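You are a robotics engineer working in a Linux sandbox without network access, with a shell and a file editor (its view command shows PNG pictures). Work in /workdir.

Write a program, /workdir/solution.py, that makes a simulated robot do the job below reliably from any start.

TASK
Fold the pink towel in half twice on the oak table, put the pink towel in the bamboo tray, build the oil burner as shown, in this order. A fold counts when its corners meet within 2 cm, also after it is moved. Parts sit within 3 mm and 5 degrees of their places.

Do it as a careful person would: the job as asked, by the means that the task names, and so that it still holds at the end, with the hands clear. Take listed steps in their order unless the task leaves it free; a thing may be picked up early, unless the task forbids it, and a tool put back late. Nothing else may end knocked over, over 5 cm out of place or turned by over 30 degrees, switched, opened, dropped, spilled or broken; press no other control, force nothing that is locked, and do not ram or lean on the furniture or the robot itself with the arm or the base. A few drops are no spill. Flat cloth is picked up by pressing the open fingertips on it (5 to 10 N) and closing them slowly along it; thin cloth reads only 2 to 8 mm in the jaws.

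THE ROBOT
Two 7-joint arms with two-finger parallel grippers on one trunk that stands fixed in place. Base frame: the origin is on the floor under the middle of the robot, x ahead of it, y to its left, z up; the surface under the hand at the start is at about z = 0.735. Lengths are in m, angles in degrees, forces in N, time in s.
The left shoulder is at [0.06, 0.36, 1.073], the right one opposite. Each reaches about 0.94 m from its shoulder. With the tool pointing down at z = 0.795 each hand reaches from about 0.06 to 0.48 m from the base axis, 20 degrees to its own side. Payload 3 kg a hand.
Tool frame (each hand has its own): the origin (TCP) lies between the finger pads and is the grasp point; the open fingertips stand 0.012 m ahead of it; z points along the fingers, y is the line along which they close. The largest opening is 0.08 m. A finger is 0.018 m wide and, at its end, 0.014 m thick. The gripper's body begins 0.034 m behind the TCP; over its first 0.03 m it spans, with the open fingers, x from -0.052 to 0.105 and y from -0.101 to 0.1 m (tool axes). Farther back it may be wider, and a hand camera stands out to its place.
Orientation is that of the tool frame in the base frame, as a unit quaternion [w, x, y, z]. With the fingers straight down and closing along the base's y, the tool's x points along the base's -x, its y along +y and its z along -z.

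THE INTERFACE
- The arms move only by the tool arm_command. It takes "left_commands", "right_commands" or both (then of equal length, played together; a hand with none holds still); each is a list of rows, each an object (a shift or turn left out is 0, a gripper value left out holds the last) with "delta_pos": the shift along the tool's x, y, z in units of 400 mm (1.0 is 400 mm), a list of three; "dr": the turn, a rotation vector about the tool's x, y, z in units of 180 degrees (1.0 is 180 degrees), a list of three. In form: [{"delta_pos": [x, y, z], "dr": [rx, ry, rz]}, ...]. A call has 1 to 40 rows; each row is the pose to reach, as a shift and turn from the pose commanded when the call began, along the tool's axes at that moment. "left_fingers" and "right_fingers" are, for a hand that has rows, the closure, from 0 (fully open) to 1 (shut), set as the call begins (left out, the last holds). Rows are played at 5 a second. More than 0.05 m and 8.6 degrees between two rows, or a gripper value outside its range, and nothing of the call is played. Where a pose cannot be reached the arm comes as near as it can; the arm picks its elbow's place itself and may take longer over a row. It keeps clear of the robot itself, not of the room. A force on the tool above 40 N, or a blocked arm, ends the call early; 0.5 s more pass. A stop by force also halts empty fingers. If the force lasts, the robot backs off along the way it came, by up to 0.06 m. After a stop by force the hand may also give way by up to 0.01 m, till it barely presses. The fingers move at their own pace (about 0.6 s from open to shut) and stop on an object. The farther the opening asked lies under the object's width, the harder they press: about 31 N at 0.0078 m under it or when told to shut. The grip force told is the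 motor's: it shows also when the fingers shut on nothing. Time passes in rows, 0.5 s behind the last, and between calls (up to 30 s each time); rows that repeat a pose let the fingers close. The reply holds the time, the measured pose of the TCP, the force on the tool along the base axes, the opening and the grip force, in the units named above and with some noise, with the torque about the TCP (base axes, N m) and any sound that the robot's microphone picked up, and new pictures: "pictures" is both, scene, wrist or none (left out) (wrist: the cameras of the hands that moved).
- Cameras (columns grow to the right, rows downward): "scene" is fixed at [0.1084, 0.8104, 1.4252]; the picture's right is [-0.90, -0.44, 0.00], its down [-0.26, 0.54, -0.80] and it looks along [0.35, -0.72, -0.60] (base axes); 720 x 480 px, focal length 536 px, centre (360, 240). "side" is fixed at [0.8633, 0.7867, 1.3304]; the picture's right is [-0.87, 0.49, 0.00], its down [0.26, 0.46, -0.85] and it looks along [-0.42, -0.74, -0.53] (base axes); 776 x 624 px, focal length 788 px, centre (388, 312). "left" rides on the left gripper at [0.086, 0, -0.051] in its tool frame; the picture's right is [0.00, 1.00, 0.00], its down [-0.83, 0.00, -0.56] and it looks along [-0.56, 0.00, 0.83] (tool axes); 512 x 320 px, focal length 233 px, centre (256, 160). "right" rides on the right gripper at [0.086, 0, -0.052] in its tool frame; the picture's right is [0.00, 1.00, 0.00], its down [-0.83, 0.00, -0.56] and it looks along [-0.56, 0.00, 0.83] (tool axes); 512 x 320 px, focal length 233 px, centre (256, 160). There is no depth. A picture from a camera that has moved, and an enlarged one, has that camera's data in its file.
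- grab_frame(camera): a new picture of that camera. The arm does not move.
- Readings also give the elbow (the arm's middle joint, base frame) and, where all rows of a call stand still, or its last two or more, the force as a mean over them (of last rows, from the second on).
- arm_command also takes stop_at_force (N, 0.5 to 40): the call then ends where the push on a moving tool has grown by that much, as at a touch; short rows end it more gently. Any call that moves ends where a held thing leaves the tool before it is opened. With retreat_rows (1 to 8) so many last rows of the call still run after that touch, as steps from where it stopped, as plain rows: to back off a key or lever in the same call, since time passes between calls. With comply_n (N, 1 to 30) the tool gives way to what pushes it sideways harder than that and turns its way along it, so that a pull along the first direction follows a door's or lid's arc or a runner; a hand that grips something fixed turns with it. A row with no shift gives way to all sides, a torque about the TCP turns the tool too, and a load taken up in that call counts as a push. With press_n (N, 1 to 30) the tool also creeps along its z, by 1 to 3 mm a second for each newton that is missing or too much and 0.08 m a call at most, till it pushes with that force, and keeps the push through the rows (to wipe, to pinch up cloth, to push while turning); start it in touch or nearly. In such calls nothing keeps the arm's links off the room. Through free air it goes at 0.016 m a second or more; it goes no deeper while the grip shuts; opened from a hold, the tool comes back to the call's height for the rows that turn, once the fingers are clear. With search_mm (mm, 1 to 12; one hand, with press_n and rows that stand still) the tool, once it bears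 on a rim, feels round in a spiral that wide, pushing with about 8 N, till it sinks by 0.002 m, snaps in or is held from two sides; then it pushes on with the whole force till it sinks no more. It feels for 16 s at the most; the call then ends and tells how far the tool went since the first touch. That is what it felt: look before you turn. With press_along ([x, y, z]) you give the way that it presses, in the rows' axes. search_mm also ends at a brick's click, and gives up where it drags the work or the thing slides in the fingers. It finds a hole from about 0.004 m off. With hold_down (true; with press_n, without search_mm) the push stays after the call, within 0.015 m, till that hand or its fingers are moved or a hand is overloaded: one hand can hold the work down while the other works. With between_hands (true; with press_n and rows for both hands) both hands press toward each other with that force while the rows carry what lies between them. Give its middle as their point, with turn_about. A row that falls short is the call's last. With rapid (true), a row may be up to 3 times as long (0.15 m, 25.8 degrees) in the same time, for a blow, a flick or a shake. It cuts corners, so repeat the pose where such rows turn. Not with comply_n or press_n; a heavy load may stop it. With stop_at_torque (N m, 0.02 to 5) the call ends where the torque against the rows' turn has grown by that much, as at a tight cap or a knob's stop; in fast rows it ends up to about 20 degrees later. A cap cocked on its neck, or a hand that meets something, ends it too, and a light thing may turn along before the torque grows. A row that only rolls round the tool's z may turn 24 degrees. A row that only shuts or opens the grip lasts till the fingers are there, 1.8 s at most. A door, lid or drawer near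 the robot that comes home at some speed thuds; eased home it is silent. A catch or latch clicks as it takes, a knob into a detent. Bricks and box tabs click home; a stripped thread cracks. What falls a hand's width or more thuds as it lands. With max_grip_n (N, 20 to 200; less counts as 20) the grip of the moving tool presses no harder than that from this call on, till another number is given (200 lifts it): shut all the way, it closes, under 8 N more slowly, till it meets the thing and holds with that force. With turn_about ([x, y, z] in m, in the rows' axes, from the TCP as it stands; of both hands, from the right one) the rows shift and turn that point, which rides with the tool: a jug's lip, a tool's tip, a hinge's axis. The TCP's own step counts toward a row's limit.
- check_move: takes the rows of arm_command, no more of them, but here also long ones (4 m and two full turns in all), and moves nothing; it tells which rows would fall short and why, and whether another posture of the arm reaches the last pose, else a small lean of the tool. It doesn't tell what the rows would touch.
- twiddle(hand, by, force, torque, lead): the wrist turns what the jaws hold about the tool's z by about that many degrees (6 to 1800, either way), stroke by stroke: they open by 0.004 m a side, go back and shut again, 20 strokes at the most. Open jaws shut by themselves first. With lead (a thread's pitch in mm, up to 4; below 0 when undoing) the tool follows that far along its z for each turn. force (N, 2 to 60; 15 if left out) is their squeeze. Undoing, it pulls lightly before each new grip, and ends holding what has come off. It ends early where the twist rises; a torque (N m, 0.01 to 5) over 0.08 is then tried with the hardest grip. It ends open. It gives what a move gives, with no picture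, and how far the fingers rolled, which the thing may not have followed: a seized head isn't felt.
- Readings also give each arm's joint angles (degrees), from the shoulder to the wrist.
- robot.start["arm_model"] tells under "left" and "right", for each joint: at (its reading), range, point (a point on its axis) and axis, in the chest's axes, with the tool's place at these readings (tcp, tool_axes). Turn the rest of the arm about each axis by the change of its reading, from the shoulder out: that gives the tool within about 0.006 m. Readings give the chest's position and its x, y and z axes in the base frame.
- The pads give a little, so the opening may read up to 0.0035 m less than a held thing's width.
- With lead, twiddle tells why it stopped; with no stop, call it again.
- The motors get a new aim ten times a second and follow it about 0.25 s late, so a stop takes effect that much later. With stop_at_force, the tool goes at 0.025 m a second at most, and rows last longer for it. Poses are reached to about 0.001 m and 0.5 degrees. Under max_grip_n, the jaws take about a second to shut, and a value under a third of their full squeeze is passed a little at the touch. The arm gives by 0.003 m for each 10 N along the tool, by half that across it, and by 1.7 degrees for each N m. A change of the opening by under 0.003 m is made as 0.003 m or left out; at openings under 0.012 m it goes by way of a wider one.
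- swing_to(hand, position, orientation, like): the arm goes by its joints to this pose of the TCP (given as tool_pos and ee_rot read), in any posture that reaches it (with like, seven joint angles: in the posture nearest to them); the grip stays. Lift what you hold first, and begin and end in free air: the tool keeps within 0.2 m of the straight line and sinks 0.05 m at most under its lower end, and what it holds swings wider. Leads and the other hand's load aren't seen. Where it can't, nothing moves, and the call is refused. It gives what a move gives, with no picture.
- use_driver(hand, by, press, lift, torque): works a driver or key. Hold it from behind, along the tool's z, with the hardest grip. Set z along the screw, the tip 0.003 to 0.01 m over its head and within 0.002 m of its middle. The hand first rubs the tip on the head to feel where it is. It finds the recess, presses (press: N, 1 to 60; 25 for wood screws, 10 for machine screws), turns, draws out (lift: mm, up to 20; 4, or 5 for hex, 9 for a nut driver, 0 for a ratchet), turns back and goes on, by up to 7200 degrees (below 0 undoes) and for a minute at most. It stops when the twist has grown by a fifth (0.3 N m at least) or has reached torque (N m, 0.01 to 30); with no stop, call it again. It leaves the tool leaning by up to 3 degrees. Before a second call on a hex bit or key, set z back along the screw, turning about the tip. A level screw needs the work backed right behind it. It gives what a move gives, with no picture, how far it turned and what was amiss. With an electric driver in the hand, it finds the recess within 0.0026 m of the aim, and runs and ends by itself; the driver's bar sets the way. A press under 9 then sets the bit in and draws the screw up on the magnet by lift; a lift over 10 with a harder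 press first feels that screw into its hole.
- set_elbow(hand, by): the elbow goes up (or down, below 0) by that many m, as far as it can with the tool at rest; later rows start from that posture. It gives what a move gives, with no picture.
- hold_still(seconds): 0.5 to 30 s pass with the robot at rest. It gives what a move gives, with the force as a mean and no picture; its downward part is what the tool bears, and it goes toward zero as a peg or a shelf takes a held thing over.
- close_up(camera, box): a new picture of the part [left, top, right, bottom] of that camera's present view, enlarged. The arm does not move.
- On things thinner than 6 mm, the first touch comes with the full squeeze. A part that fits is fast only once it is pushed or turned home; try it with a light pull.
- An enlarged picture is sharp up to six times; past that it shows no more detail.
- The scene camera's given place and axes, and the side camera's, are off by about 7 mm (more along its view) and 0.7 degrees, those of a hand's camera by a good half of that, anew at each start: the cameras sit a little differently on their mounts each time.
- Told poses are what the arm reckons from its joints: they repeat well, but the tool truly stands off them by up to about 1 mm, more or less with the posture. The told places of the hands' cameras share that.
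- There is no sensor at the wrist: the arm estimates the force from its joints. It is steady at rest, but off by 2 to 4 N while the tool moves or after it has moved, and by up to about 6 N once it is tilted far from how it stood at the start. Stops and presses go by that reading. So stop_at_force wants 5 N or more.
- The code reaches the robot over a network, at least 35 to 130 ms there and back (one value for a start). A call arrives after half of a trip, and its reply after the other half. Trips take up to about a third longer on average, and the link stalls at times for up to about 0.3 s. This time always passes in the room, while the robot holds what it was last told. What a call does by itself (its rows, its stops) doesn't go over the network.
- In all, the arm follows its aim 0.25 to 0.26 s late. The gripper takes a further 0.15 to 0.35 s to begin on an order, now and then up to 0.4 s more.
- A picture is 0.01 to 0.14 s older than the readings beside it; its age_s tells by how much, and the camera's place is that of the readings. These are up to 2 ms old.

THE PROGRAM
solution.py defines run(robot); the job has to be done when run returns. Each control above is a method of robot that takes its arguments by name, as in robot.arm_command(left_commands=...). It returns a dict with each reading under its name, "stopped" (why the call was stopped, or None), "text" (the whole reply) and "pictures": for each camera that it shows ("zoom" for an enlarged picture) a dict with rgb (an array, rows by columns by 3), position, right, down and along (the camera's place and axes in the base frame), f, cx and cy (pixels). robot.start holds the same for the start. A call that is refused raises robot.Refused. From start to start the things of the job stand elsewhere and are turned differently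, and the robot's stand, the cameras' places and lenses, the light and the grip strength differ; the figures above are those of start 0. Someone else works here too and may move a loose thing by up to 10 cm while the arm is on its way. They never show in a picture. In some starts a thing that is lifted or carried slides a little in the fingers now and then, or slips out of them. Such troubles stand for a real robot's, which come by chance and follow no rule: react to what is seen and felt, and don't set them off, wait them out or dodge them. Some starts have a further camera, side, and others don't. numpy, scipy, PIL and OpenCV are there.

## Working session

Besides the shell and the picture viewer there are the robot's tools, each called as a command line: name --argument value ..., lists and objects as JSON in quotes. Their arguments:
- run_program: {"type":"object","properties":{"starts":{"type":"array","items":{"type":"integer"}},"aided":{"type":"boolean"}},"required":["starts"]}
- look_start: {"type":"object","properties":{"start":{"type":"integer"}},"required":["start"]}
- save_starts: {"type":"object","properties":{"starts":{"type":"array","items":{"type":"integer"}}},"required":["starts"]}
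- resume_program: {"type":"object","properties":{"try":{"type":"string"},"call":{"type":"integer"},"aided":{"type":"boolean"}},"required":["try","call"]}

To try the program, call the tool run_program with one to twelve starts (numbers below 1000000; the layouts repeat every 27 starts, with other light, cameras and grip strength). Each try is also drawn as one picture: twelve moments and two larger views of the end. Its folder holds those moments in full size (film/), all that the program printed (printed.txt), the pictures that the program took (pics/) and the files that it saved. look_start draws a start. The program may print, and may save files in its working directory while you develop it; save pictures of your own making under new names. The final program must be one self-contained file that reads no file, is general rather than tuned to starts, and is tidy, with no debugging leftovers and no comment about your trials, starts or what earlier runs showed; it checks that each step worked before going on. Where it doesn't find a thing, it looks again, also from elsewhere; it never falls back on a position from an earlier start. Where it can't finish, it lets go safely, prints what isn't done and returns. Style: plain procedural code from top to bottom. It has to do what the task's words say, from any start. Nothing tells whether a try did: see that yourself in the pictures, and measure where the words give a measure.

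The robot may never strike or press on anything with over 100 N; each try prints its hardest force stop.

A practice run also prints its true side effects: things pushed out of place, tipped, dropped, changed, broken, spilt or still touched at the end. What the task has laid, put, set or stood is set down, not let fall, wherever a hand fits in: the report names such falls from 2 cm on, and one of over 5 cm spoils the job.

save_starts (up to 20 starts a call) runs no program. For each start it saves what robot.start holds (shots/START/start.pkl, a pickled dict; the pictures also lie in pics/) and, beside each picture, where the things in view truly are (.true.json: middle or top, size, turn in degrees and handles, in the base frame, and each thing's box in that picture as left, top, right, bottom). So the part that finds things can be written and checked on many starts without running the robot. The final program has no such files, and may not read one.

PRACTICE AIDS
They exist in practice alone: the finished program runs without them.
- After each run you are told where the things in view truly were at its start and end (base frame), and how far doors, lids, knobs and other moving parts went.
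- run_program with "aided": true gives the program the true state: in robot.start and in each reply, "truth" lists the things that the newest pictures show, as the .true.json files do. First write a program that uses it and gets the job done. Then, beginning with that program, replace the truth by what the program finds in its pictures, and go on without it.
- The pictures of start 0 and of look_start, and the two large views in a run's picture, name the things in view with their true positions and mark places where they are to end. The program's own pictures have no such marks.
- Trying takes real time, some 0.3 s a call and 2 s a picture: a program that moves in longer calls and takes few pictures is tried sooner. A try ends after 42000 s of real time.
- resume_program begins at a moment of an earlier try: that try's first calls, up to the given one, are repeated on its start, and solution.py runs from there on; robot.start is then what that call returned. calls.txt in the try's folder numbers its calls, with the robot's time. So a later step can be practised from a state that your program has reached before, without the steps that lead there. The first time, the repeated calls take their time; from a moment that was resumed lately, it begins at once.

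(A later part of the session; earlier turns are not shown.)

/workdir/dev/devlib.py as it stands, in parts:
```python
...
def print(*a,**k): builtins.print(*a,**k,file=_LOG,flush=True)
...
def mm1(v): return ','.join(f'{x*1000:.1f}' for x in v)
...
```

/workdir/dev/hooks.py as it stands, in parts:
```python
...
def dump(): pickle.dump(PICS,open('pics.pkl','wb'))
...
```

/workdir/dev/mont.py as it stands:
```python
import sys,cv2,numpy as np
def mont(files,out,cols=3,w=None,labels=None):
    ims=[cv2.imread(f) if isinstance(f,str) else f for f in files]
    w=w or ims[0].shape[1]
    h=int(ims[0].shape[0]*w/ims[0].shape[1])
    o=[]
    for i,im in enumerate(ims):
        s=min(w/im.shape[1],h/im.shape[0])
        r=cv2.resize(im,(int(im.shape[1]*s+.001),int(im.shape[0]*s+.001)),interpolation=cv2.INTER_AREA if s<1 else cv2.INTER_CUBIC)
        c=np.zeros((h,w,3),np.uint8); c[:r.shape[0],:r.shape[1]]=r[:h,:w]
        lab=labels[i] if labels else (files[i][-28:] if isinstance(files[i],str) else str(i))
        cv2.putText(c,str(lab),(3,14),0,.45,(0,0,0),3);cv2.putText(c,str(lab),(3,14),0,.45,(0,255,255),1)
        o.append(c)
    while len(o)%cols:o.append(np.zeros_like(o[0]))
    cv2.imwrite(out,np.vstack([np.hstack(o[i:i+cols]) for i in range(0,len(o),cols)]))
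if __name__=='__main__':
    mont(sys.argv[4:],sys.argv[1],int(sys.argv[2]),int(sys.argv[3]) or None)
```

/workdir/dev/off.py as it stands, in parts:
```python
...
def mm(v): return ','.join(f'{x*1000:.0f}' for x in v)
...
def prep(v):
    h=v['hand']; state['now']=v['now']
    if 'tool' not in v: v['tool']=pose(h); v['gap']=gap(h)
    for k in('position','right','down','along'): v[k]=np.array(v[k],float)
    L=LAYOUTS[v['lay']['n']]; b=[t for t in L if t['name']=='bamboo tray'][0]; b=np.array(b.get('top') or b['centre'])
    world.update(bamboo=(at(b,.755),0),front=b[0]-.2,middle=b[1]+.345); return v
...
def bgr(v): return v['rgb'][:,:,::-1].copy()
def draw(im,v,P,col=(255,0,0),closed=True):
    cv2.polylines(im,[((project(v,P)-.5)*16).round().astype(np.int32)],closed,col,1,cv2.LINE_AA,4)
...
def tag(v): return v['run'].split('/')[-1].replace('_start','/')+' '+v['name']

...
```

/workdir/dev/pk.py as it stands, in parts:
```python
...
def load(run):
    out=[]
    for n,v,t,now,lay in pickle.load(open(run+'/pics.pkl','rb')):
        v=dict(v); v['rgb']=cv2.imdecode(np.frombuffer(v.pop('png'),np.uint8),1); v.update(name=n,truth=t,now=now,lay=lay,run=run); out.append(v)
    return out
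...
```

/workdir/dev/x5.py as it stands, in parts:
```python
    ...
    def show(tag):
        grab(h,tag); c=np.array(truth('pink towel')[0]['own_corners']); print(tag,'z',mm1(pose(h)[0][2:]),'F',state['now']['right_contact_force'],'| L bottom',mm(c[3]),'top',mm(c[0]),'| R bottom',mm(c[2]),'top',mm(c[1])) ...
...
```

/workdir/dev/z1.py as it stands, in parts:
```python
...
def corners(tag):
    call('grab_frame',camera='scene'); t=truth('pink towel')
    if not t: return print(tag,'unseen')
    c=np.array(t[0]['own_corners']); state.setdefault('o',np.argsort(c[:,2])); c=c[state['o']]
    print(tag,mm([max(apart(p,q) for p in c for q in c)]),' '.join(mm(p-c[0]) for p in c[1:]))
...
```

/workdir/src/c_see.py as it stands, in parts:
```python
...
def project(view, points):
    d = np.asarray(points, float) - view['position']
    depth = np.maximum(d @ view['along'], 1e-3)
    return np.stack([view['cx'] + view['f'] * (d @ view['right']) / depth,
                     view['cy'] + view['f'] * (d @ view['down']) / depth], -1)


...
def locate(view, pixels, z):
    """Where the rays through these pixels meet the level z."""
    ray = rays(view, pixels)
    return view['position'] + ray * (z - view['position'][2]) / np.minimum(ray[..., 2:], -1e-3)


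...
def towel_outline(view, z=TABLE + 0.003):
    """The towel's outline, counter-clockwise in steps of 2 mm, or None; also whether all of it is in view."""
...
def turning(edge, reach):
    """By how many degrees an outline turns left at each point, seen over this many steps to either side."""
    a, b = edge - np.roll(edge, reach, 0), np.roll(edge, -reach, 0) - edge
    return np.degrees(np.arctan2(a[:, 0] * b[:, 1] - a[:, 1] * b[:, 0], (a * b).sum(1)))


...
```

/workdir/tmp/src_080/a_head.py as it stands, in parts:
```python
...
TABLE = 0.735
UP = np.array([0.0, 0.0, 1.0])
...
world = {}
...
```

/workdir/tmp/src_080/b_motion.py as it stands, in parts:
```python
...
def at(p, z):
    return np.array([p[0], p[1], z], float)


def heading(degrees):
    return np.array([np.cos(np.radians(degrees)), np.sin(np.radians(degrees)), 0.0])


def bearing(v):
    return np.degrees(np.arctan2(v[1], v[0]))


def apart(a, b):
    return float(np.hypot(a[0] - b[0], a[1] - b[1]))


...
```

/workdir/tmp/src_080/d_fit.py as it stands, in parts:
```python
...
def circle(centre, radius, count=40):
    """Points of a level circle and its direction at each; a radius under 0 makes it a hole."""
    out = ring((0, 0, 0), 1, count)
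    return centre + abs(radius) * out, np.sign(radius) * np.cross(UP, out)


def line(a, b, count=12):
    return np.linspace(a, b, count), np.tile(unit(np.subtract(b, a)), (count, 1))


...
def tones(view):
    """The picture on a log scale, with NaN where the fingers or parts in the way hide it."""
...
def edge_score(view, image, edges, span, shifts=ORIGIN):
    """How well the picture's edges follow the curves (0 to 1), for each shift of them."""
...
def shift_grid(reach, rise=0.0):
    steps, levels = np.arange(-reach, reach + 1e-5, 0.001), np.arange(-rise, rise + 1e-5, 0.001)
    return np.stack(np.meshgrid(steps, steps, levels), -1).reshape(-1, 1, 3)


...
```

```bash
cd /workdir; cat dev/off.py; cat dev/pk.py | head -40; for f in runs/07[6-9]_*/log.txt runs/08*_*/log.txt; do awk '/PACKET/{k="P"} /TRAY/{k="T"} / est /{printf "%s%s/%s ",k,$2,$4}' $f; done; echo
```

```text
# offline access to the solution's parts
import sys,glob; sys.path.insert(0,'/workdir/dev')
from pk import load
from mont import mont
from layouts import LAYOUTS
for f in sorted(glob.glob('/workdir/src/[a-e]_*.py')): exec(compile(open(f).read(),f,'exec'))
def mm(v): return ','.join(f'{x*1000:.0f}' for x in v)
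def mm1(v): return ','.join(f'{x*1000:.1f}' for x in v)
KIND={'unlit tealight':'tealight','burner chimney':'chimney','oil dish':'dish','geranium oil bottle':'bottle'}
def prep(v):
    h=v['hand']; state['now']=v['now']
    if 'tool' not in v: v['tool']=pose(h); v['gap']=gap(h)
    for k in('position','right','down','along'): v[k]=np.array(v[k],float)
    L=LAYOUTS[v['lay']['n']]; b=[t for t in L if t['name']=='bamboo tray'][0]; b=np.array(b.get('top') or b['centre'])
    world.update(bamboo=(at(b,.755),0),front=b[0]-.2,middle=b[1]+.345); return v
def views(pat,*names):
    for r in sorted(glob.glob('/workdir/runs/'+pat)):
        try: V=load(r)
        except FileNotFoundError: continue
        for v in V:
            if not names or v['name'].startswith(names): yield prep(v)
def bgr(v): return v['rgb'][:,:,::-1].copy()
def draw(im,v,P,col=(255,0,0),closed=True):
    cv2.polylines(im,[((project(v,P)-.5)*16).round().astype(np.int32)],closed,col,1,cv2.LINE_AA,4)
def label(im,v,P,s,col=(255,0,0)):
    u,w=project(v,P); cv2.circle(im,(int(u),int(w)),3,col,1); cv2.putText(im,s,(int(u)+4,int(w)),0,.4,col)
def tag(v): return v['run'].split('/')[-1].replace('_start','/')+' '+v['name']

def true_of(v,name):
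    return [t for t in LAYOUTS[v['lay']['n']] if t['name']==name]
_M={}
def calibrated(V):
    out=[]
    for v in V:
        k=(v['run'],v['hand'])
        if k not in _M:
            m,q=fit_mount({k:x for k,x in v.items() if k!='gap'},v['gap']); _M[k]=m
            if q<.4: print('weak mount',k,q)
        out.append(mounted(v,v['tool'],_M[k]))
    return out
import pickle,glob,cv2,numpy as np,sys
sys.path.insert(0,'/workdir/dev')
from mont import mont
def load(run):
    out=[]
    for n,v,t,now,lay in pickle.load(open(run+'/pics.pkl','rb')):
        v=dict(v); v['rgb']=cv2.imdecode(np.frombuffer(v.pop('png'),np.uint8),1); v.update(name=n,truth=t,now=now,lay=lay,run=run); out.append(v)
    return out
if __name__=='__main__':
    # pk.py glob cols width names(comma) [from to]
    V=[v for r in sorted(glob.glob('/workdir/runs/'+sys.argv[1])) for v in load(r) if any(v['name'].startswith(k) for k in sys.argv[4].split(','))]
    if len(sys.argv)>5: V=V[int(sys.argv[5]):int(sys.argv[6])]
    mont([v['rgb'][:,:,::-1].copy() for v in V],'/workdir/tmp/a.png',int(sys.argv[2]),int(sys.argv[3]),labels=[v['run'].split('start')[1]+' '+v['name'] for v in V]); print(len(V))
P20/20 T19/21 T15/21 P9/13 T19/20 P17/14 T19/17 P21/20 P12/12 T17/18 P40/50 P16/15 T19/13 P5/15 T43/16 P26/25 P33/30 P21/31 T15/21 P25/27 P14/19 T15/20 P35/31 P18/18 T36/24 P24/22 P23/33 P29/26 P12/14 P19/18 T22/19 P15/15 T22/29 P15/16 T21/18 P9/18 T17/13 P19/18 T18/18 P11/15 T16/17 P12/17 T11/18 P17/13 T26/19 P43/22 P16/16 T14/15 P10/12 T15/16 P30/22 P16/18 P10/18 P8/18 T19/16 P12/11 T14/14 P22/25 T23/25 P26/19 P17/22 T18/23 P11/11 T15/11 P18/16 T43/21 P23/17 T16/15 P12/11 T25/19 P15/14 T42/14 P18/19 P18/19 T17/20 P19/16 T42/18 P23/20 P19/15 T20/17 P33/10 P20/15 T25/22 P16/13 T25/18 P26/21 P16/15 T16/13 P18/19 T16/15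 P12/17 T19/20 P18/20 T68/29 P13/12 T22/19 P15/17 T19/17 P12/11 T13/16 
```

```bash
cd /workdir; cat dev/mont.py; cat > dev/c1.py <<'E'
exec(open('/workdir/dev/off.py').read())
import pickle
out=[]
for r in sorted(glob.glob('/workdir/runs/0[6-8]*_start*')):
    try: V=load(r)
    except Exception: continue
    for i,v in enumerate(V):
        if v['name']=='corner' and v['truth']:
            t=[x for x in v['truth'] if x['name']=='pink towel']
            pk=[u for u in V[:i] if u['name'] in('packet','tray')]
            if t and pk:
                v['c']=np.array(t[0]['own_corners']); v['pk']=pk[-1]; out.append(v)
print(len(out),sorted(set(v['run'].split('/')[-1][:3] for v in out)))
pickle.dump(out,open('/workdir/tmp/corners.pkl','wb'))
E
time python3 dev/c1.py
```

```text
import sys,cv2,numpy as np
def mont(files,out,cols=3,w=None,labels=None):
    ims=[cv2.imread(f) if isinstance(f,str) else f for f in files]
    w=w or ims[0].shape[1]
    h=int(ims[0].shape[0]*w/ims[0].shape[1])
    o=[]
    for i,im in enumerate(ims):
        s=min(w/im.shape[1],h/im.shape[0])
        r=cv2.resize(im,(int(im.shape[1]*s+.001),int(im.shape[0]*s+.001)),interpolation=cv2.INTER_AREA if s<1 else cv2.INTER_CUBIC)
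        c=np.zeros((h,w,3),np.uint8); c[:r.shape[0],:r.shape[1]]=r[:h,:w]
        lab=labels[i] if labels else (files[i][-28:] if isinstance(files[i],str) else str(i))
        cv2.putText(c,str(lab),(3,14),0,.45,(0,0,0),3);cv2.putText(c,str(lab),(3,14),0,.45,(0,255,255),1)
        o.append(c)
    while len(o)%cols:o.append(np.zeros_like(o[0]))
    cv2.imwrite(out,np.vstack([np.hstack(o[i:i+cols]) for i in range(0,len(o),cols)]))
if __name__=='__main__':
    mont(sys.argv[4:],sys.argv[1],int(sys.argv[2]),int(sys.argv[3]) or None)
205 ['074', '075', '076', '080', '082']
real	0m22.323s
user	0m20.446s
sys	0m1.448s
```

```bash
cd /workdir; cat > dev/c2.py <<'E'
exec(open('/workdir/dev/off.py').read())
import pickle
V=pickle.load(open('/workdir/tmp/corners.pkl','rb'))
def intray(v): return abs(v['c'][:,1].mean()-v['lay']['world']['bamboo'][0][1])<.11
def spread(c): return max(apart(a,b) for a in c for b in c)
def crop(v,half=55,s=3,marks=True,extra=()):
    prep(v); px=project(v,v['c']); u,w=px.mean(0).round().astype(int)
    im=cv2.copyMakeBorder(bgr(v),200,200,200,200,cv2.BORDER_CONSTANT)[w+200-half:w+200+half,u+200-half:u+200+half]
    im=cv2.resize(im,None,fx=s,fy=s,interpolation=cv2.INTER_CUBIC)
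    if marks:
        for k,j in enumerate(np.argsort(v['c'][:,2])):
            q=((px[j]-(u-half,w-half))*s).round().astype(int); cv2.circle(im,tuple(map(int,q)),2,[(255,0,0),(0,160,0),(0,255,255),(0,0,0)][k],-1)
    for p in extra:
        q=((project(v,p)-(u-half,w-half))*s).round().astype(int); cv2.drawMarker(im,tuple(map(int,q)),(255,255,255),cv2.MARKER_CROSS,7,1)
    return im
if __name__=='__main__':
    T=[v for v in V if intray(v)]; print(len(T))
    T=T[int(sys.argv[1]):int(sys.argv[2])]
    mont([crop(v) for v in T],'/workdir/tmp/a.png',6,330,labels=[tag(v)[:8]+' '+mm([spread(v['c'])]) for v in T])
E
python3 dev/c2.py -24 999
```

```text
105
```

View /workdir/tmp/a.png

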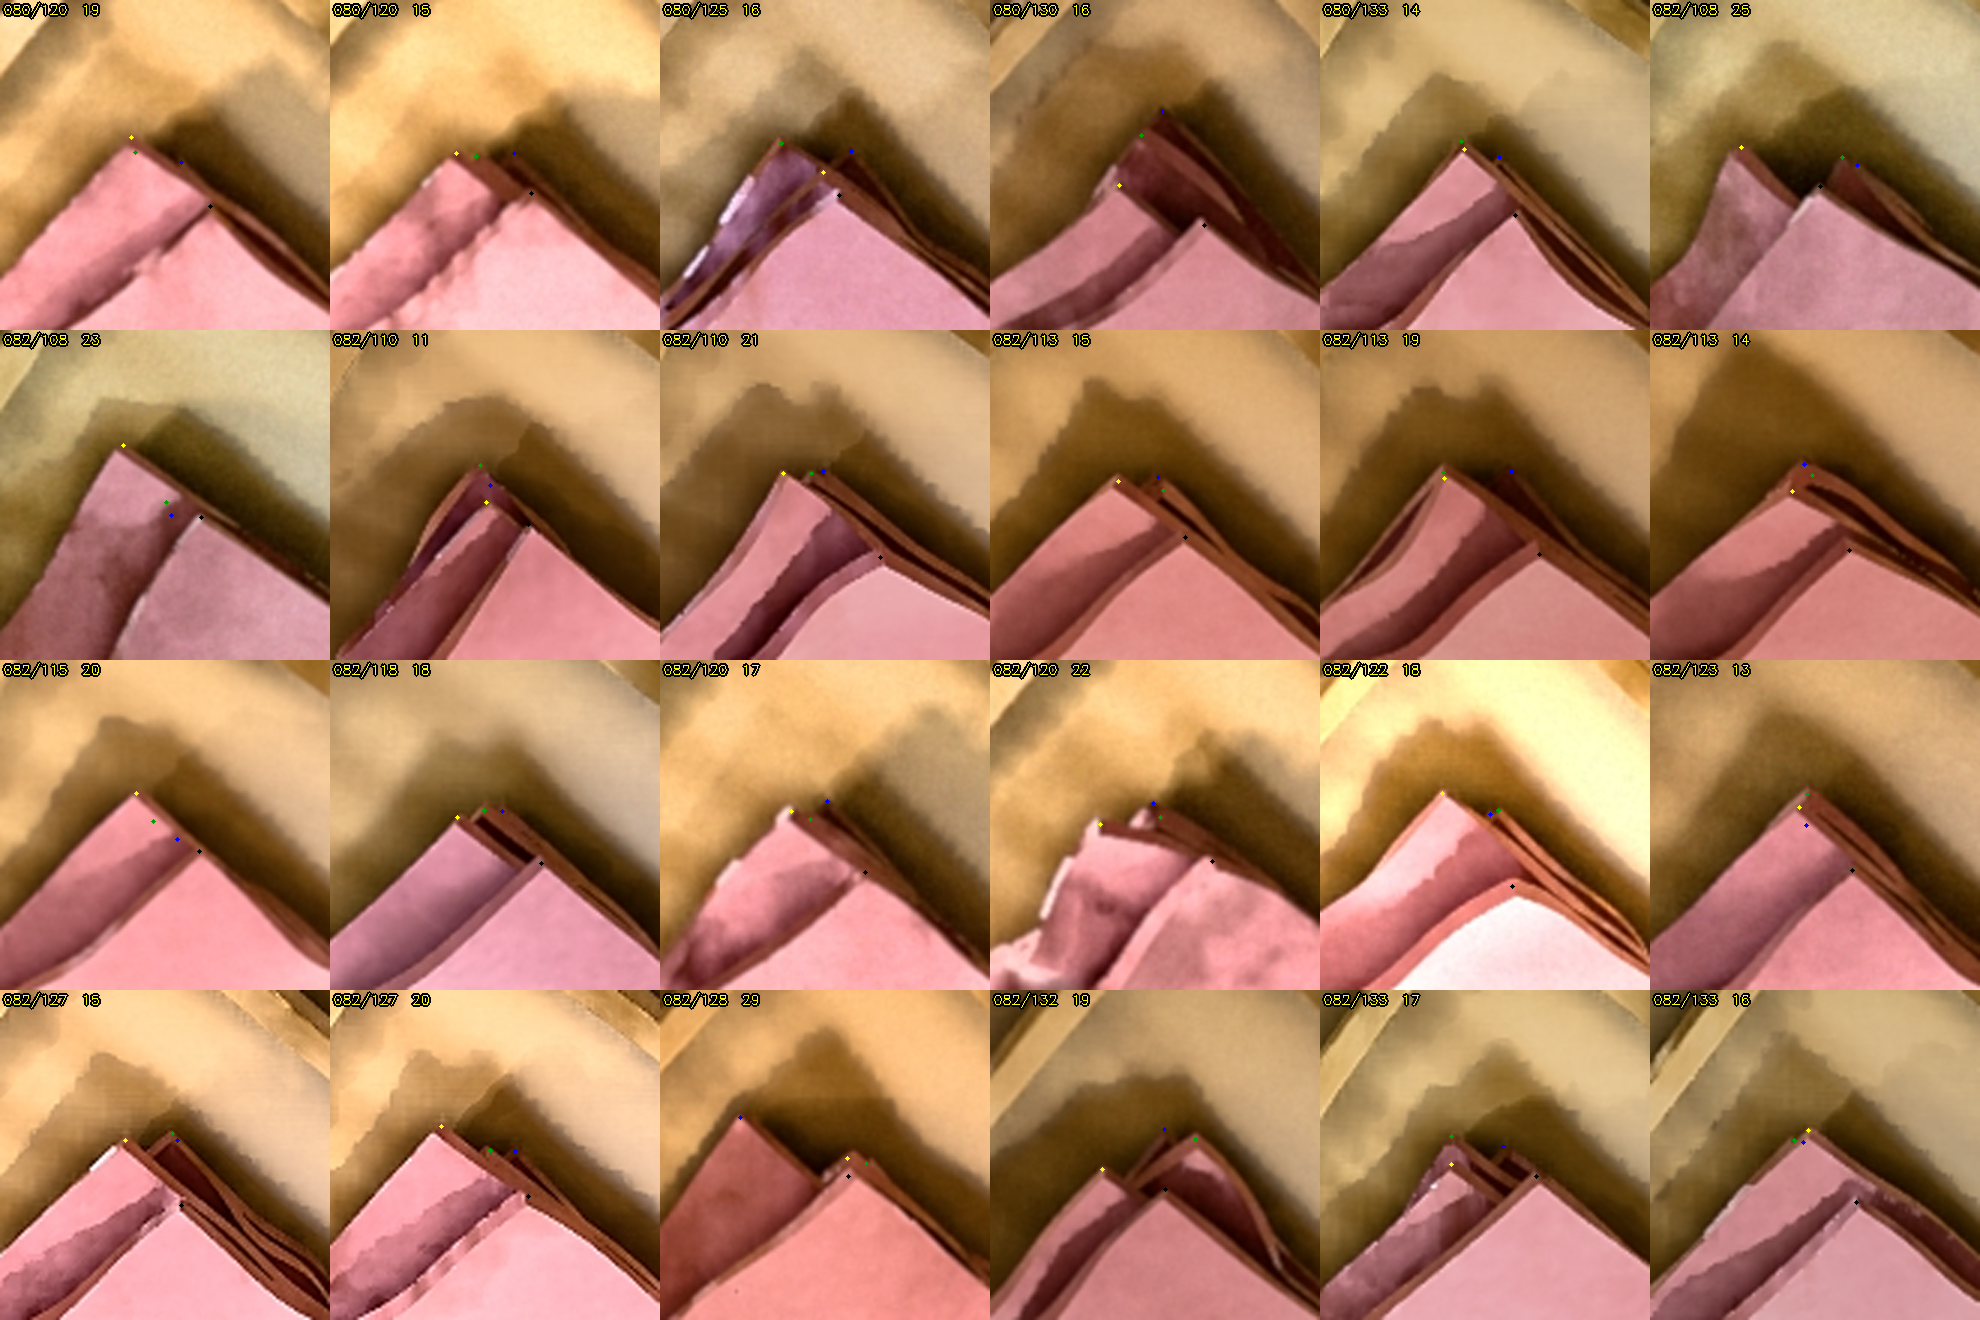

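```bash
cd /workdir; sed -n '/^def tones/,/^def fit_shape/p;/^def edge_score/,/^$/p;/^def shift_grid/,/^$/p;/^def line/,/^$/p' src/d_fit.py | head -90; cat > dev/c3.py <<'E'
exec(open('/workdir/dev/c2.py').read().split("if __name__")[0])
def args(v):
    prep(v); world.update(v['lay']['world']); p,R=v['tool']; y=bearing(R[:,1])-90; inward=heading(y)
    return v,at(p-.031*inward,TABLE),[heading(y-45),heading(y+45)],TABLE+.004*intray(v)
if __name__=='__main__':
    for tr in (0,1):
        Z=np.array([np.sort(v['c'][:,2])-TABLE-.004*tr for v in V if intray(v)==tr]); print(tr,len(Z),mm1(np.median(Z,0)),mm1(Z.std(0)))
    # offsets from the outer corner in the two ways, by height rank
    for tr in (0,1):
        Q=[]
        for v in V:
            if intray(v)==tr and v['run'].split('/')[-1][:3] in('080','082'):
                _,g,w,l=args(v); c=v['c'][np.argsort(v['c'][:,2])]; Q.append([[(p-g)@a for a in w] for p in c])
        print(tr,np.round(np.median(Q,0)*1000).tolist(),np.round(np.std(Q,0)*1000).tolist())
E
python3 dev/c3.py
```

```text
def line(a, b, count=12):
    return np.linspace(a, b, count), np.tile(unit(np.subtract(b, a)), (count, 1))

def tones(view):
    """The picture on a log scale, with NaN where the fingers or parts in the way hide it."""
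    image = np.log(cv2.GaussianBlur(view['rgb'].astype(np.float32), (0, 0), 0.6) + 25)
    if 'gap' in view:
        hidden = finger_mask(view).astype(np.uint8)
        for kind, foot in view.get('in the way', []):
            ends = [ring(foot + UP * z, PARTS[kind]['radius'] + 0.003) for z in (0.006, PARTS[kind]['height'])]
            fill_hull(hidden, view, np.concatenate(ends))
        image[hidden > 0] = np.nan
    return image


def edge_score(view, image, edges, span, shifts=ORIGIN):
def edge_score(view, image, edges, span, shifts=ORIGIN):
    """How well the picture's edges follow the curves (0 to 1), for each shift of them."""
    """How well the picture's edges follow the curves (0 to 1), for each shift of them."""
    points, along = edges
    points, along = edges
    tangent = project(view, points + 1e-4 * along) - project(view, points)
    tangent = project(view, points + 1e-4 * along) - project(view, points)
    tangent *= span / np.linalg.norm(tangent, axis=1, keepdims=True)
    tangent *= span / np.linalg.norm(tangent, axis=1, keepdims=True)
    pixels = project(view, points + shifts)
    pixels = project(view, points + shifts)
    across, beside = (np.linalg.norm(sample(image, pixels - d) - sample(image, pixels + d), axis=-1)
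    across, beside = (np.linalg.norm(sample(image, pixels - d) - sample(image, pixels + d), axis=-1)
                      for d in (tangent[:, ::-1] * (1, -1), tangent))
                      for d in (tangent[:, ::-1] * (1, -1), tangent))
    fit = (across - beside) / np.sqrt(across ** 2 + beside ** 2 + 0.15 ** 2)
    fit = (across - beside) / np.sqrt(across ** 2 + beside ** 2 + 0.15 ** 2)
    return np.nansum(fit, -1) / np.sqrt(len(points) * np.maximum(np.isfinite(fit).sum(-1), 1))
    return np.nansum(fit, -1) / np.sqrt(len(points) * np.maximum(np.isfinite(fit).sum(-1), 1))



def shift_grid(reach, rise=0.0):
def shift_grid(reach, rise=0.0):
    steps, levels = np.arange(-reach, reach + 1e-5, 0.001), np.arange(-rise, rise + 1e-5, 0.001)
    steps, levels = np.arange(-reach, reach + 1e-5, 0.001), np.arange(-rise, rise + 1e-5, 0.001)
    return np.stack(np.meshgrid(steps, steps, levels), -1).reshape(-1, 1, 3)
    return np.stack(np.meshgrid(steps, steps, levels), -1).reshape(-1, 1, 3)



def climb(score, start, steps):
    """The parameters near start with the best score, and that score."""
    best = optimize.minimize(lambda x: -score(start + x * steps), np.zeros(len(steps)), method='Nelder-Mead', options=dict(
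        initial_simplex=np.vstack([np.zeros(len(steps)), np.eye(len(steps))]), xatol=0.03, fatol=1e-3))
    return start + best.x * steps, -best.fun


def fit_shape(view, shape, place, reach, yaws=(0,)):
0 100 3.0,10.0,16.0,25.0 1.2,4.2,4.5,6.0
1 105 4.0,9.0,16.0,25.0 0.7,4.3,4.9,6.4
0 [[1.0, 13.0], [1.0, 10.0], [8.0, 3.0], [5.0, 14.0]] [[3.0, 5.0], [3.0, 6.0], [4.0, 5.0], [5.0, 4.0]]
1 [[11.0, 18.0], [12.0, 12.0], [11.0, 6.0], [8.0, 20.0]] [[5.0, 5.0], [4.0, 5.0], [4.0, 3.0], [2.0, 4.0]]
```

```bash
cd /workdir; cat > dev/c4.py <<'E'
exec(open('/workdir/dev/c3.py').read().split("if __name__=='__main__':\n    for tr")[0])
def old(view, guess, ways, level):
    edge = towel_outline(view, level + 0.008)[0]
    marks = edge[np.linalg.norm((edge - guess)[:, :2], axis=1) < .04]
    tips = [marks[np.argmin(marks @ (a + 0.4 * b))] for a, b in (ways, ways[::-1])]
    tips += [p for p in edge[turning(edge, 2) > 55] if apart(p, tips[0]) < 0.045]
    start, image, shifts = at(tips[0], level + 0.019), tones(view), shift_grid(0.025) + 0.013 * sum(ways)
    scores = np.min([np.max([edge_score(view, image, line(start + 0.002 * heading(yaw), start + 0.025 * heading(yaw), 16), 1.5, shifts)
                             for yaw in bearing(way) + np.arange(-20, 21, 4)], 0) for way in ways], 0).reshape(51, 51)
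    wedges = shifts[((scores == ndimage.maximum_filter(scores, 7)) & (scores >= min(0.55, 0.8 * scores.max()))).ravel(), 0]
    tips.append(start + wedges[np.argmax(wedges @ sum(ways))])
    return tips
def test(f,T,show=None):
    res=[]
    for v in T:
        try: tips=f(*args(v))
        except Exception as e: print(tag(v),e); continue
        res.append((spread(tips),spread(v['c']),v,tips))
    e=np.array([r[0]-r[1] for r in res]); est=np.array([r[0] for r in res]); tr=np.array([r[1] for r in res])
    print(f.__name__,len(res),'med',mm1([np.median(e)]),'mad',mm1([np.median(abs(e-np.median(e)))]),'n>+5',(e>.005).sum(),'n<-4',(e<-.004).sum(),'good',(tr<=.02).sum(),
      ' '.join(f'{l}:{((est<l/1e3)&(tr<=.02)).sum()}/{((est<l/1e3)&(tr>.02)).sum()}' for l in(16,17,18,19,20,21,22)))
    if show:
        bad=sorted(res,key=lambda r:-show(r[0],r[1]))[:24]
        ims=[]
        for r in bad:
            v=dict(r[2]); im=bgr(v); args(v); draw(im,v,towel_outline(v)[0],(255,255,0)); v['rgb']=(im[:,:,::-1]*.3+v['rgb']*.7).astype(np.uint8); ims.append(crop(v,70,2,extra=r[3]))
        mont(ims,'/workdir/tmp/a.png',6,280,labels=[tag(r[2])[:8]+' '+mm(r[:2]) for r in bad])
    return res
if __name__=='__main__':
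    test(old,[v for v in V if intray(v)],lambda a,b:abs(a-b)*(min(a,b)<.022))
E
time python3 dev/c4.py
```

```text
old 105 med 1.6 mad 2.8 n>+5 24 n<-4 18 good 56 16:17/6 17:23/6 18:25/7 19:28/9 20:36/12 21:41/13 22:43/13
real	0m16.552s
user	0m15.820s
sys	0m0.654s
```

View /workdir/tmp/a.png

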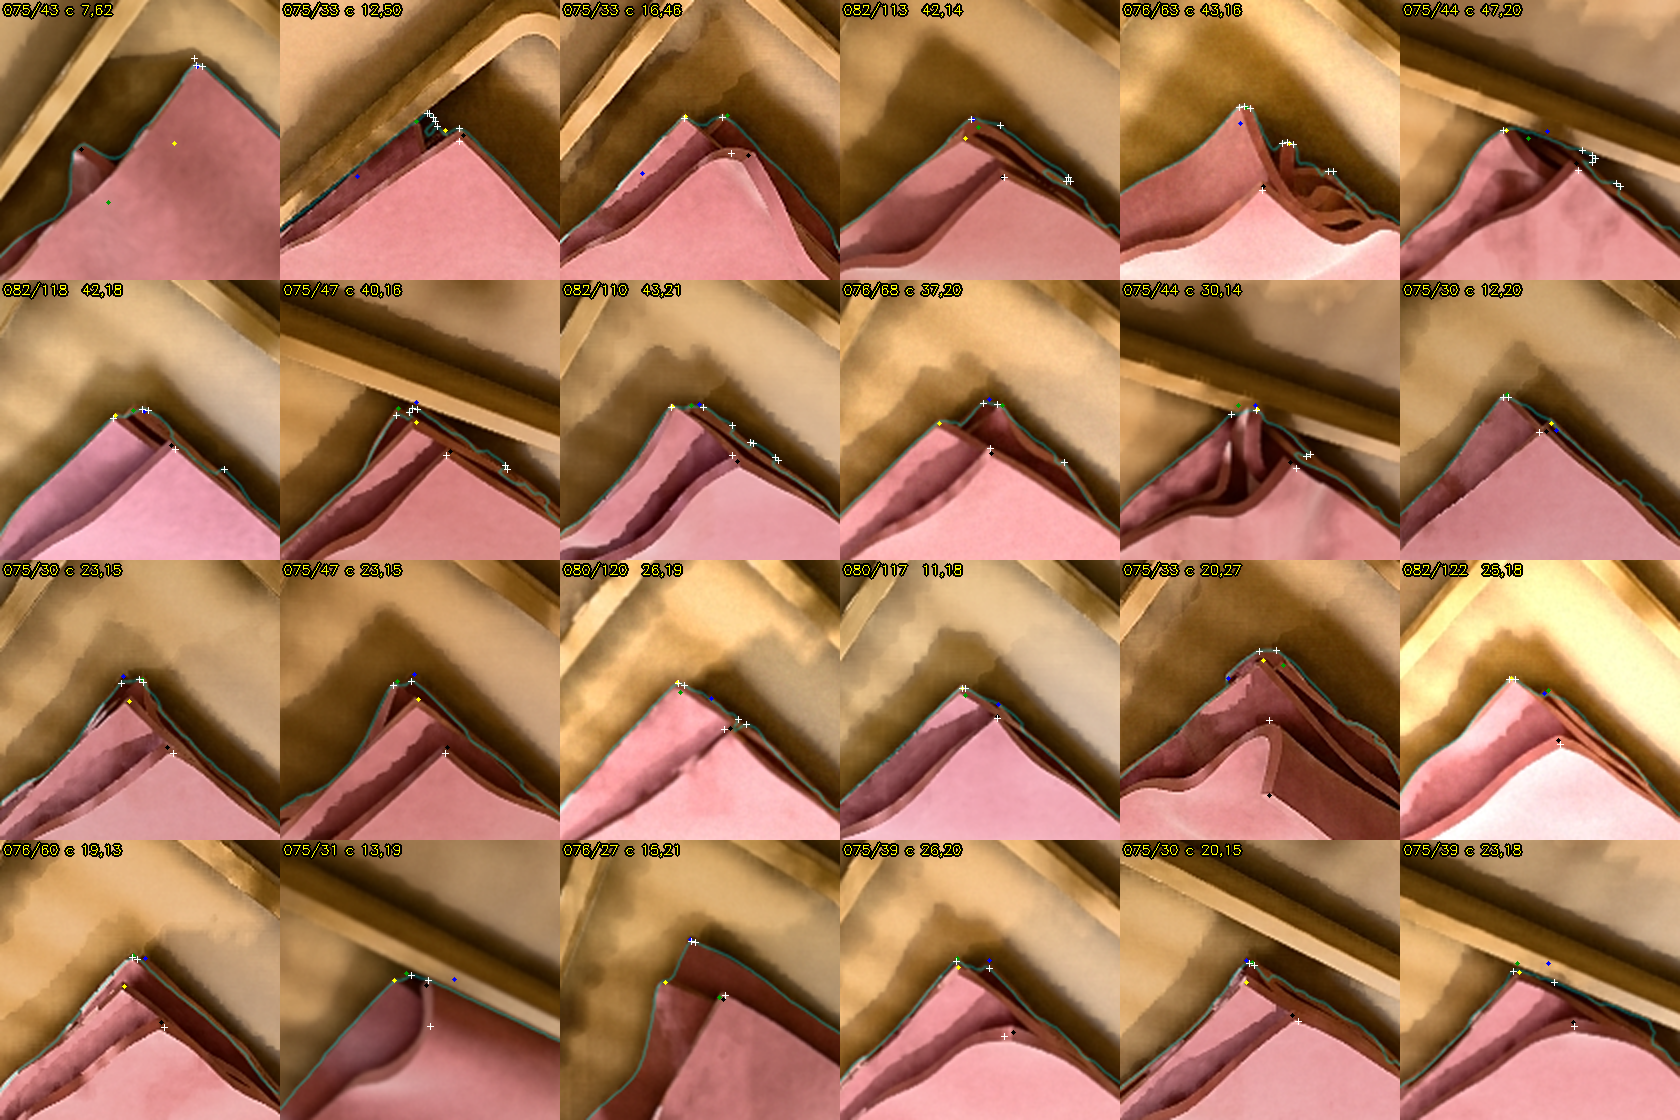

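```bash
cd /workdir; cat > dev/c5.py <<'E'
exec(open('/workdir/dev/c2.py').read().split("if __name__")[0])
T=[v for v in V if intray(v)][-24:]
mont([crop(dict(v['pk'],c=v['c']),28,5,marks=False) for v in T],'/workdir/tmp/a.png',6,280,labels=[tag(v)[:8]+' '+mm([spread(v['c'])]) for v in T])
for v in T[:6]: print(mm(v['pk']['position']-v['c'].mean(0)),mm(v['position']-v['c'].mean(0)), np.round(v['now']['right_joint angles']))
E
python3 dev/c5.py
```

```text
-99,73,304 47,-51,122 [ -22.   36.   16.  107.  -15.   38. -129.]
-96,68,304 47,-50,120 [ -24.   36.   18.  109.  -17.   38. -131.]
-101,66,305 53,-53,121 [ -17.   29.    4.  119.   -4.   32. -142.]
-104,71,299 50,-47,115 [ -30.   47.   23.   91.  -22.   47. -133.]
-94,69,310 47,-55,126 [ -32.   19.   25.  141.  -20.   23. -113.]
-102,63,303 47,-60,119 [ -42.   20.   23.  138.  -19.   24. -128.]
```

View /workdir/tmp/a.png

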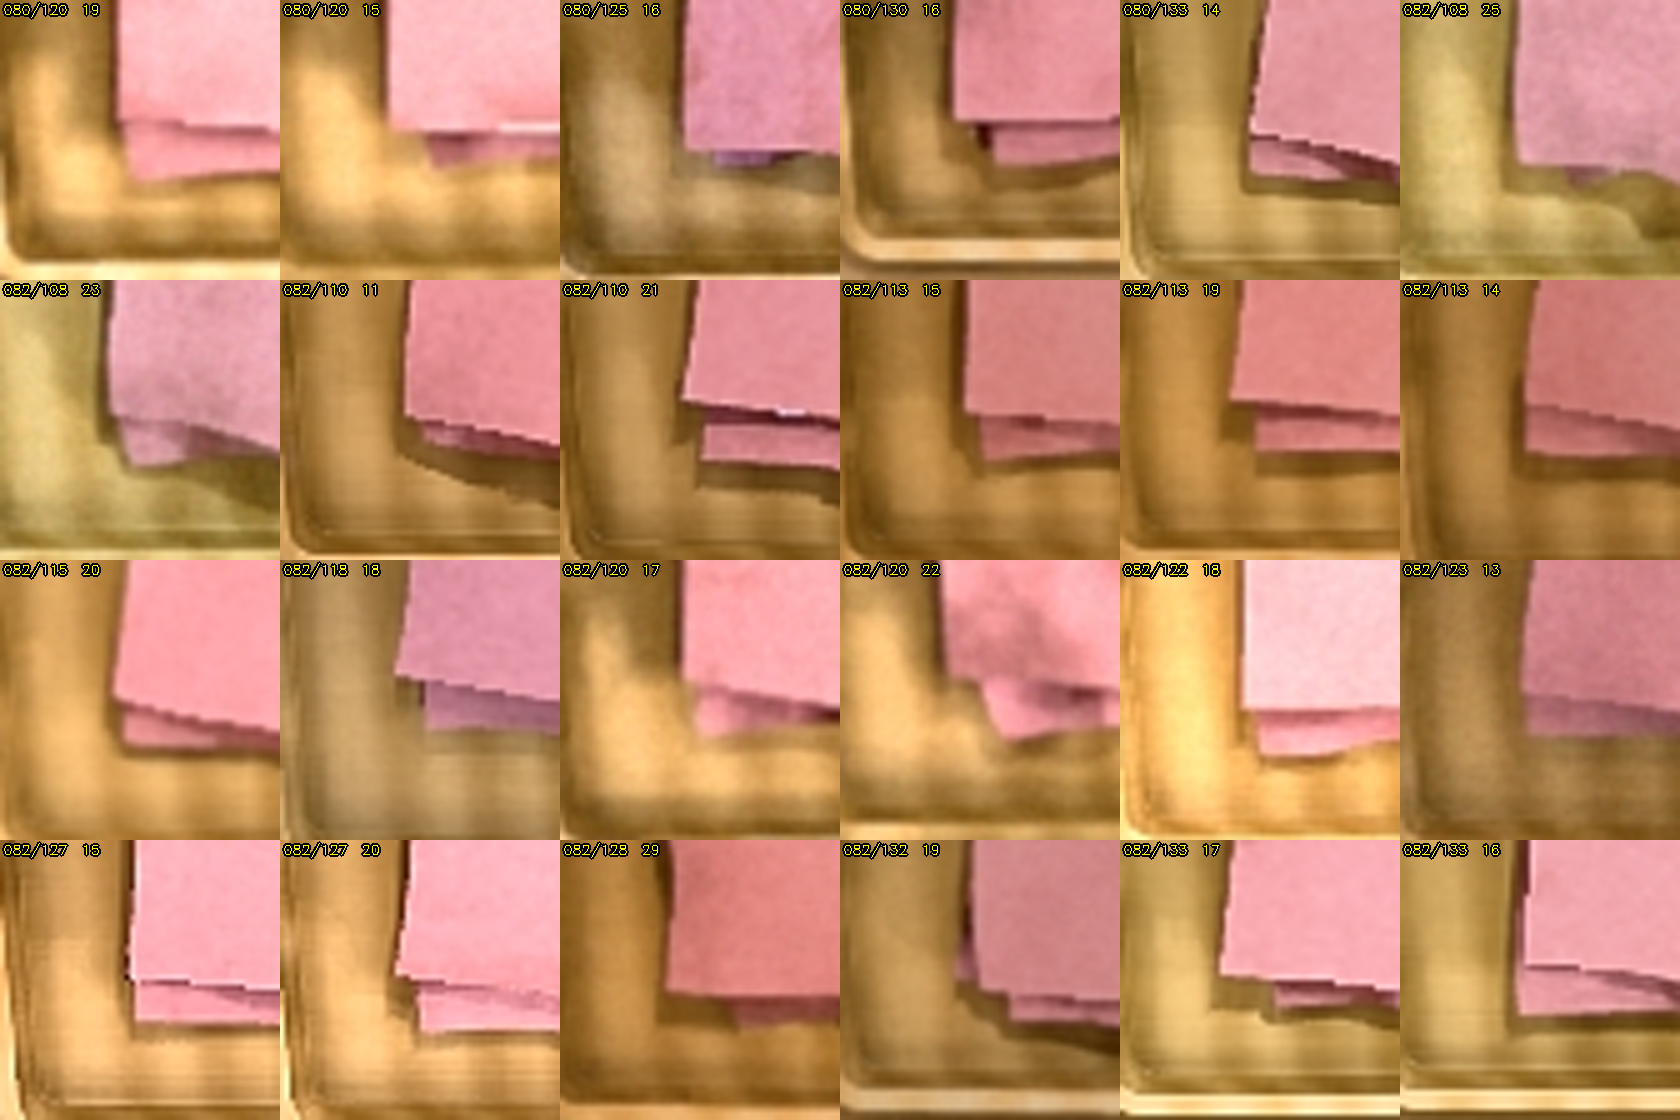

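```bash
cd /workdir; cat > dev/c6.py <<'E'
exec(open('/workdir/dev/c4.py').read().split("if __name__=='__main__':\n    test")[0])
def wedge(view,p,ways,shifts,span=1.5):
    image=tones(view)
    return np.min([np.max([edge_score(view, image, line(p + 0.002 * heading(yaw), p + 0.025 * heading(yaw), 16), span, shifts)
                             for yaw in bearing(way) + np.arange(-20, 21, 4)], 0) for way in ways], 0)
F=[]
for v in V:
    view,guess,ways,level=args(v); ov=prep(v['pk']); args(v)
    try:
        t=old(view,guess,ways,level)
    except Exception: continue
    zs=np.arange(0.002,0.045,0.001); oe=towel_outline(ov,level+.014)[0]; cont=project(ov,oe).astype(np.float32)
    rec=dict(v=v,ways=ways,level=level,guess=guess,edge=towel_outline(view,level+.004)[0],rays=[],sil=[],wed=[],oe=oe)
    for p in (t[0],t[1],t[-1]):
        ray=np.array([locate(view,project(view,p),level+z) for z in zs])
        rec['rays'].append(ray); rec['sil'].append(np.array([cv2.pointPolygonTest(cont,tuple(q),True) for q in project(ov,ray)])); rec['wed'].append(wedge(ov,ray[15],ways,(ray-ray[15])[:,None],1.0))
    F.append(rec)
pickle.dump(F,open('/workdir/tmp/cf.pkl','wb'))
for k,name in enumerate(('A','B','top')):
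    E=[]
    for r in F:
        c=r['v']['c']; px=project(r['v'],c); d=np.linalg.norm(px-project(r['v'],r['rays'][k][0]),axis=1); j=np.argmin(d) if k<2 else np.argmax(c[:,2])
        i1=np.nonzero(r['sil'][k]>=0)[0]; i1=i1[-1] if len(i1) else 0; i2=np.argmax(r['wed'][k])
        E.append([d[j]/1000,c[j,2]-r['level']]+[x for i in(i1,i2) for x in ((r['rays'][k][i]-c[j])@np.array([*r['ways'],UP]).T)])
    E=np.array(E); print(name,'med',mm1(np.median(E,0)),'mad',mm1(np.median(abs(E-np.median(E,0)),0)),'p90',mm1(np.percentile(abs(E-np.median(E,0)),90,axis=0)))
E
time python3 dev/c6.py
```

```text
A med 2.0,7.0,-0.6,0.5,0.0,-3.0,-2.4,7.0 mad 0.9,3.0,0.9,1.3,2.0,1.7,2.0,5.0 p90 3.3,13.0,2.9,4.0,9.0,5.6,6.0,12.6
B med 1.7,10.0,0.4,-0.0,-1.0,-2.1,-2.8,7.0 mad 0.7,5.0,0.9,0.8,2.0,2.1,1.9,5.0 p90 1.9,8.6,2.5,2.2,6.0,8.7,6.4,16.6
top med 3.3,25.0,-0.2,0.8,0.0,-0.4,0.4,1.0 mad 1.3,3.0,1.0,1.2,2.0,1.1,0.9,1.0 p90 19.8,8.0,6.3,5.6,9.0,6.0,5.9,5.0
real	0m54.123s
user	0m50.722s
sys	0m2.841s
```

```bash
cd /workdir; cat > dev/c7.py <<'E'
exec(open('/workdir/dev/c4.py').read().split("if __name__=='__main__':\n    test")[0])
F=pickle.load(open('/workdir/tmp/cf.pkl','rb')); V=[r['v'] for r in F]; R={id(r['v']):r for r in F}
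def hi(r,k,cap=99):
    i=np.nonzero(r['sil'][k][:cap]>=0)[0]; return i[-1] if len(i) else 0
def sil(v,*a):
    r=R[id(v)]; return [r['rays'][k][hi(r,k)] for k in range(3)]
def wed(v,*a):
    r=R[id(v)]; i=8+np.argmax(r['wed'][2][8:max(hi(r,2)+4,9)]); return [r['rays'][k][hi(r,k,i+1)] for k in range(2)]+[r['rays'][2][i]]
def low(v,guess,ways,level):
    r=R[id(v)]; t=wed(v); e=r['edge']; e=e[np.linalg.norm((e-t[2])[:,:2],axis=1)<.035]
    e=e[np.abs((e-t[2])@ways[1]+.002)<.002]
    return t+[e[np.argmin(e@ways[0])]] if len(e) else t
if __name__=='__main__':
  for sel in (lambda v:intray(v),lambda v:not intray(v),lambda v:v['run'].split('/')[-1][:3]>='076'):
    T=[v for v in V if sel(v)]
    for f in (sil,wed,low): test(f,T)
  test(wed,T,lambda a,b:abs(a-b)*(min(a,b)<.022))
E
time python3 dev/c7.py
```

```text
sil 105 med -1.0 mad 3.1 n>+5 1 n<-4 36 good 56 16:32/18 17:37/18 18:42/20 19:49/21 20:54/24 21:56/25 22:56/26
wed 105 med -1.0 mad 2.8 n>+5 3 n<-4 35 good 56 16:32/18 17:37/19 18:43/20 19:52/21 20:55/23 21:56/26 22:56/27
low 105 med -1.0 mad 2.7 n>+5 3 n<-4 34 good 56 16:31/17 17:36/18 18:41/19 19:50/20 20:54/22 21:55/25 22:56/26
sil 100 med -2.6 mad 3.2 n>+5 5 n<-4 40 good 67 16:47/8 17:51/9 18:53/13 19:59/15 20:63/16 21:66/18 22:67/21
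wed 100 med -1.3 mad 2.9 n>+5 4 n<-4 36 good 67 16:46/6 17:50/7 18:53/8 19:58/10 20:63/11 21:66/15 22:67/17
low 100 med -1.1 mad 2.8 n>+5 5 n<-4 32 good 67 16:45/4 17:49/5 18:52/6 19:57/8 20:61/8 21:65/12 22:66/15
sil 100 med -2.5 mad 2.8 n>+5 4 n<-4 36 good 72 16:46/6 17:52/6 18:56/11 19:62/13 20:67/16 21:71/16 22:72/16
wed 100 med -1.4 mad 2.5 n>+5 4 n<-4 32 good 72 16:46/5 17:50/6 18:55/8 19:64/10 20:68/13 21:71/14 22:72/14
low 100 med -1.2 mad 2.6 n>+5 5 n<-4 29 good 72 16:44/4 17:48/5 18:52/7 19:61/9 20:66/11 21:69/13 22:71/14
wed 100 med -1.4 mad 2.5 n>+5 4 n<-4 32 good 72 16:46/5 17:50/6 18:55/8 19:64/10 20:68/13 21:71/14 22:72/14
real	0m2.284s
user	0m1.999s
sys	0m0.447s
```

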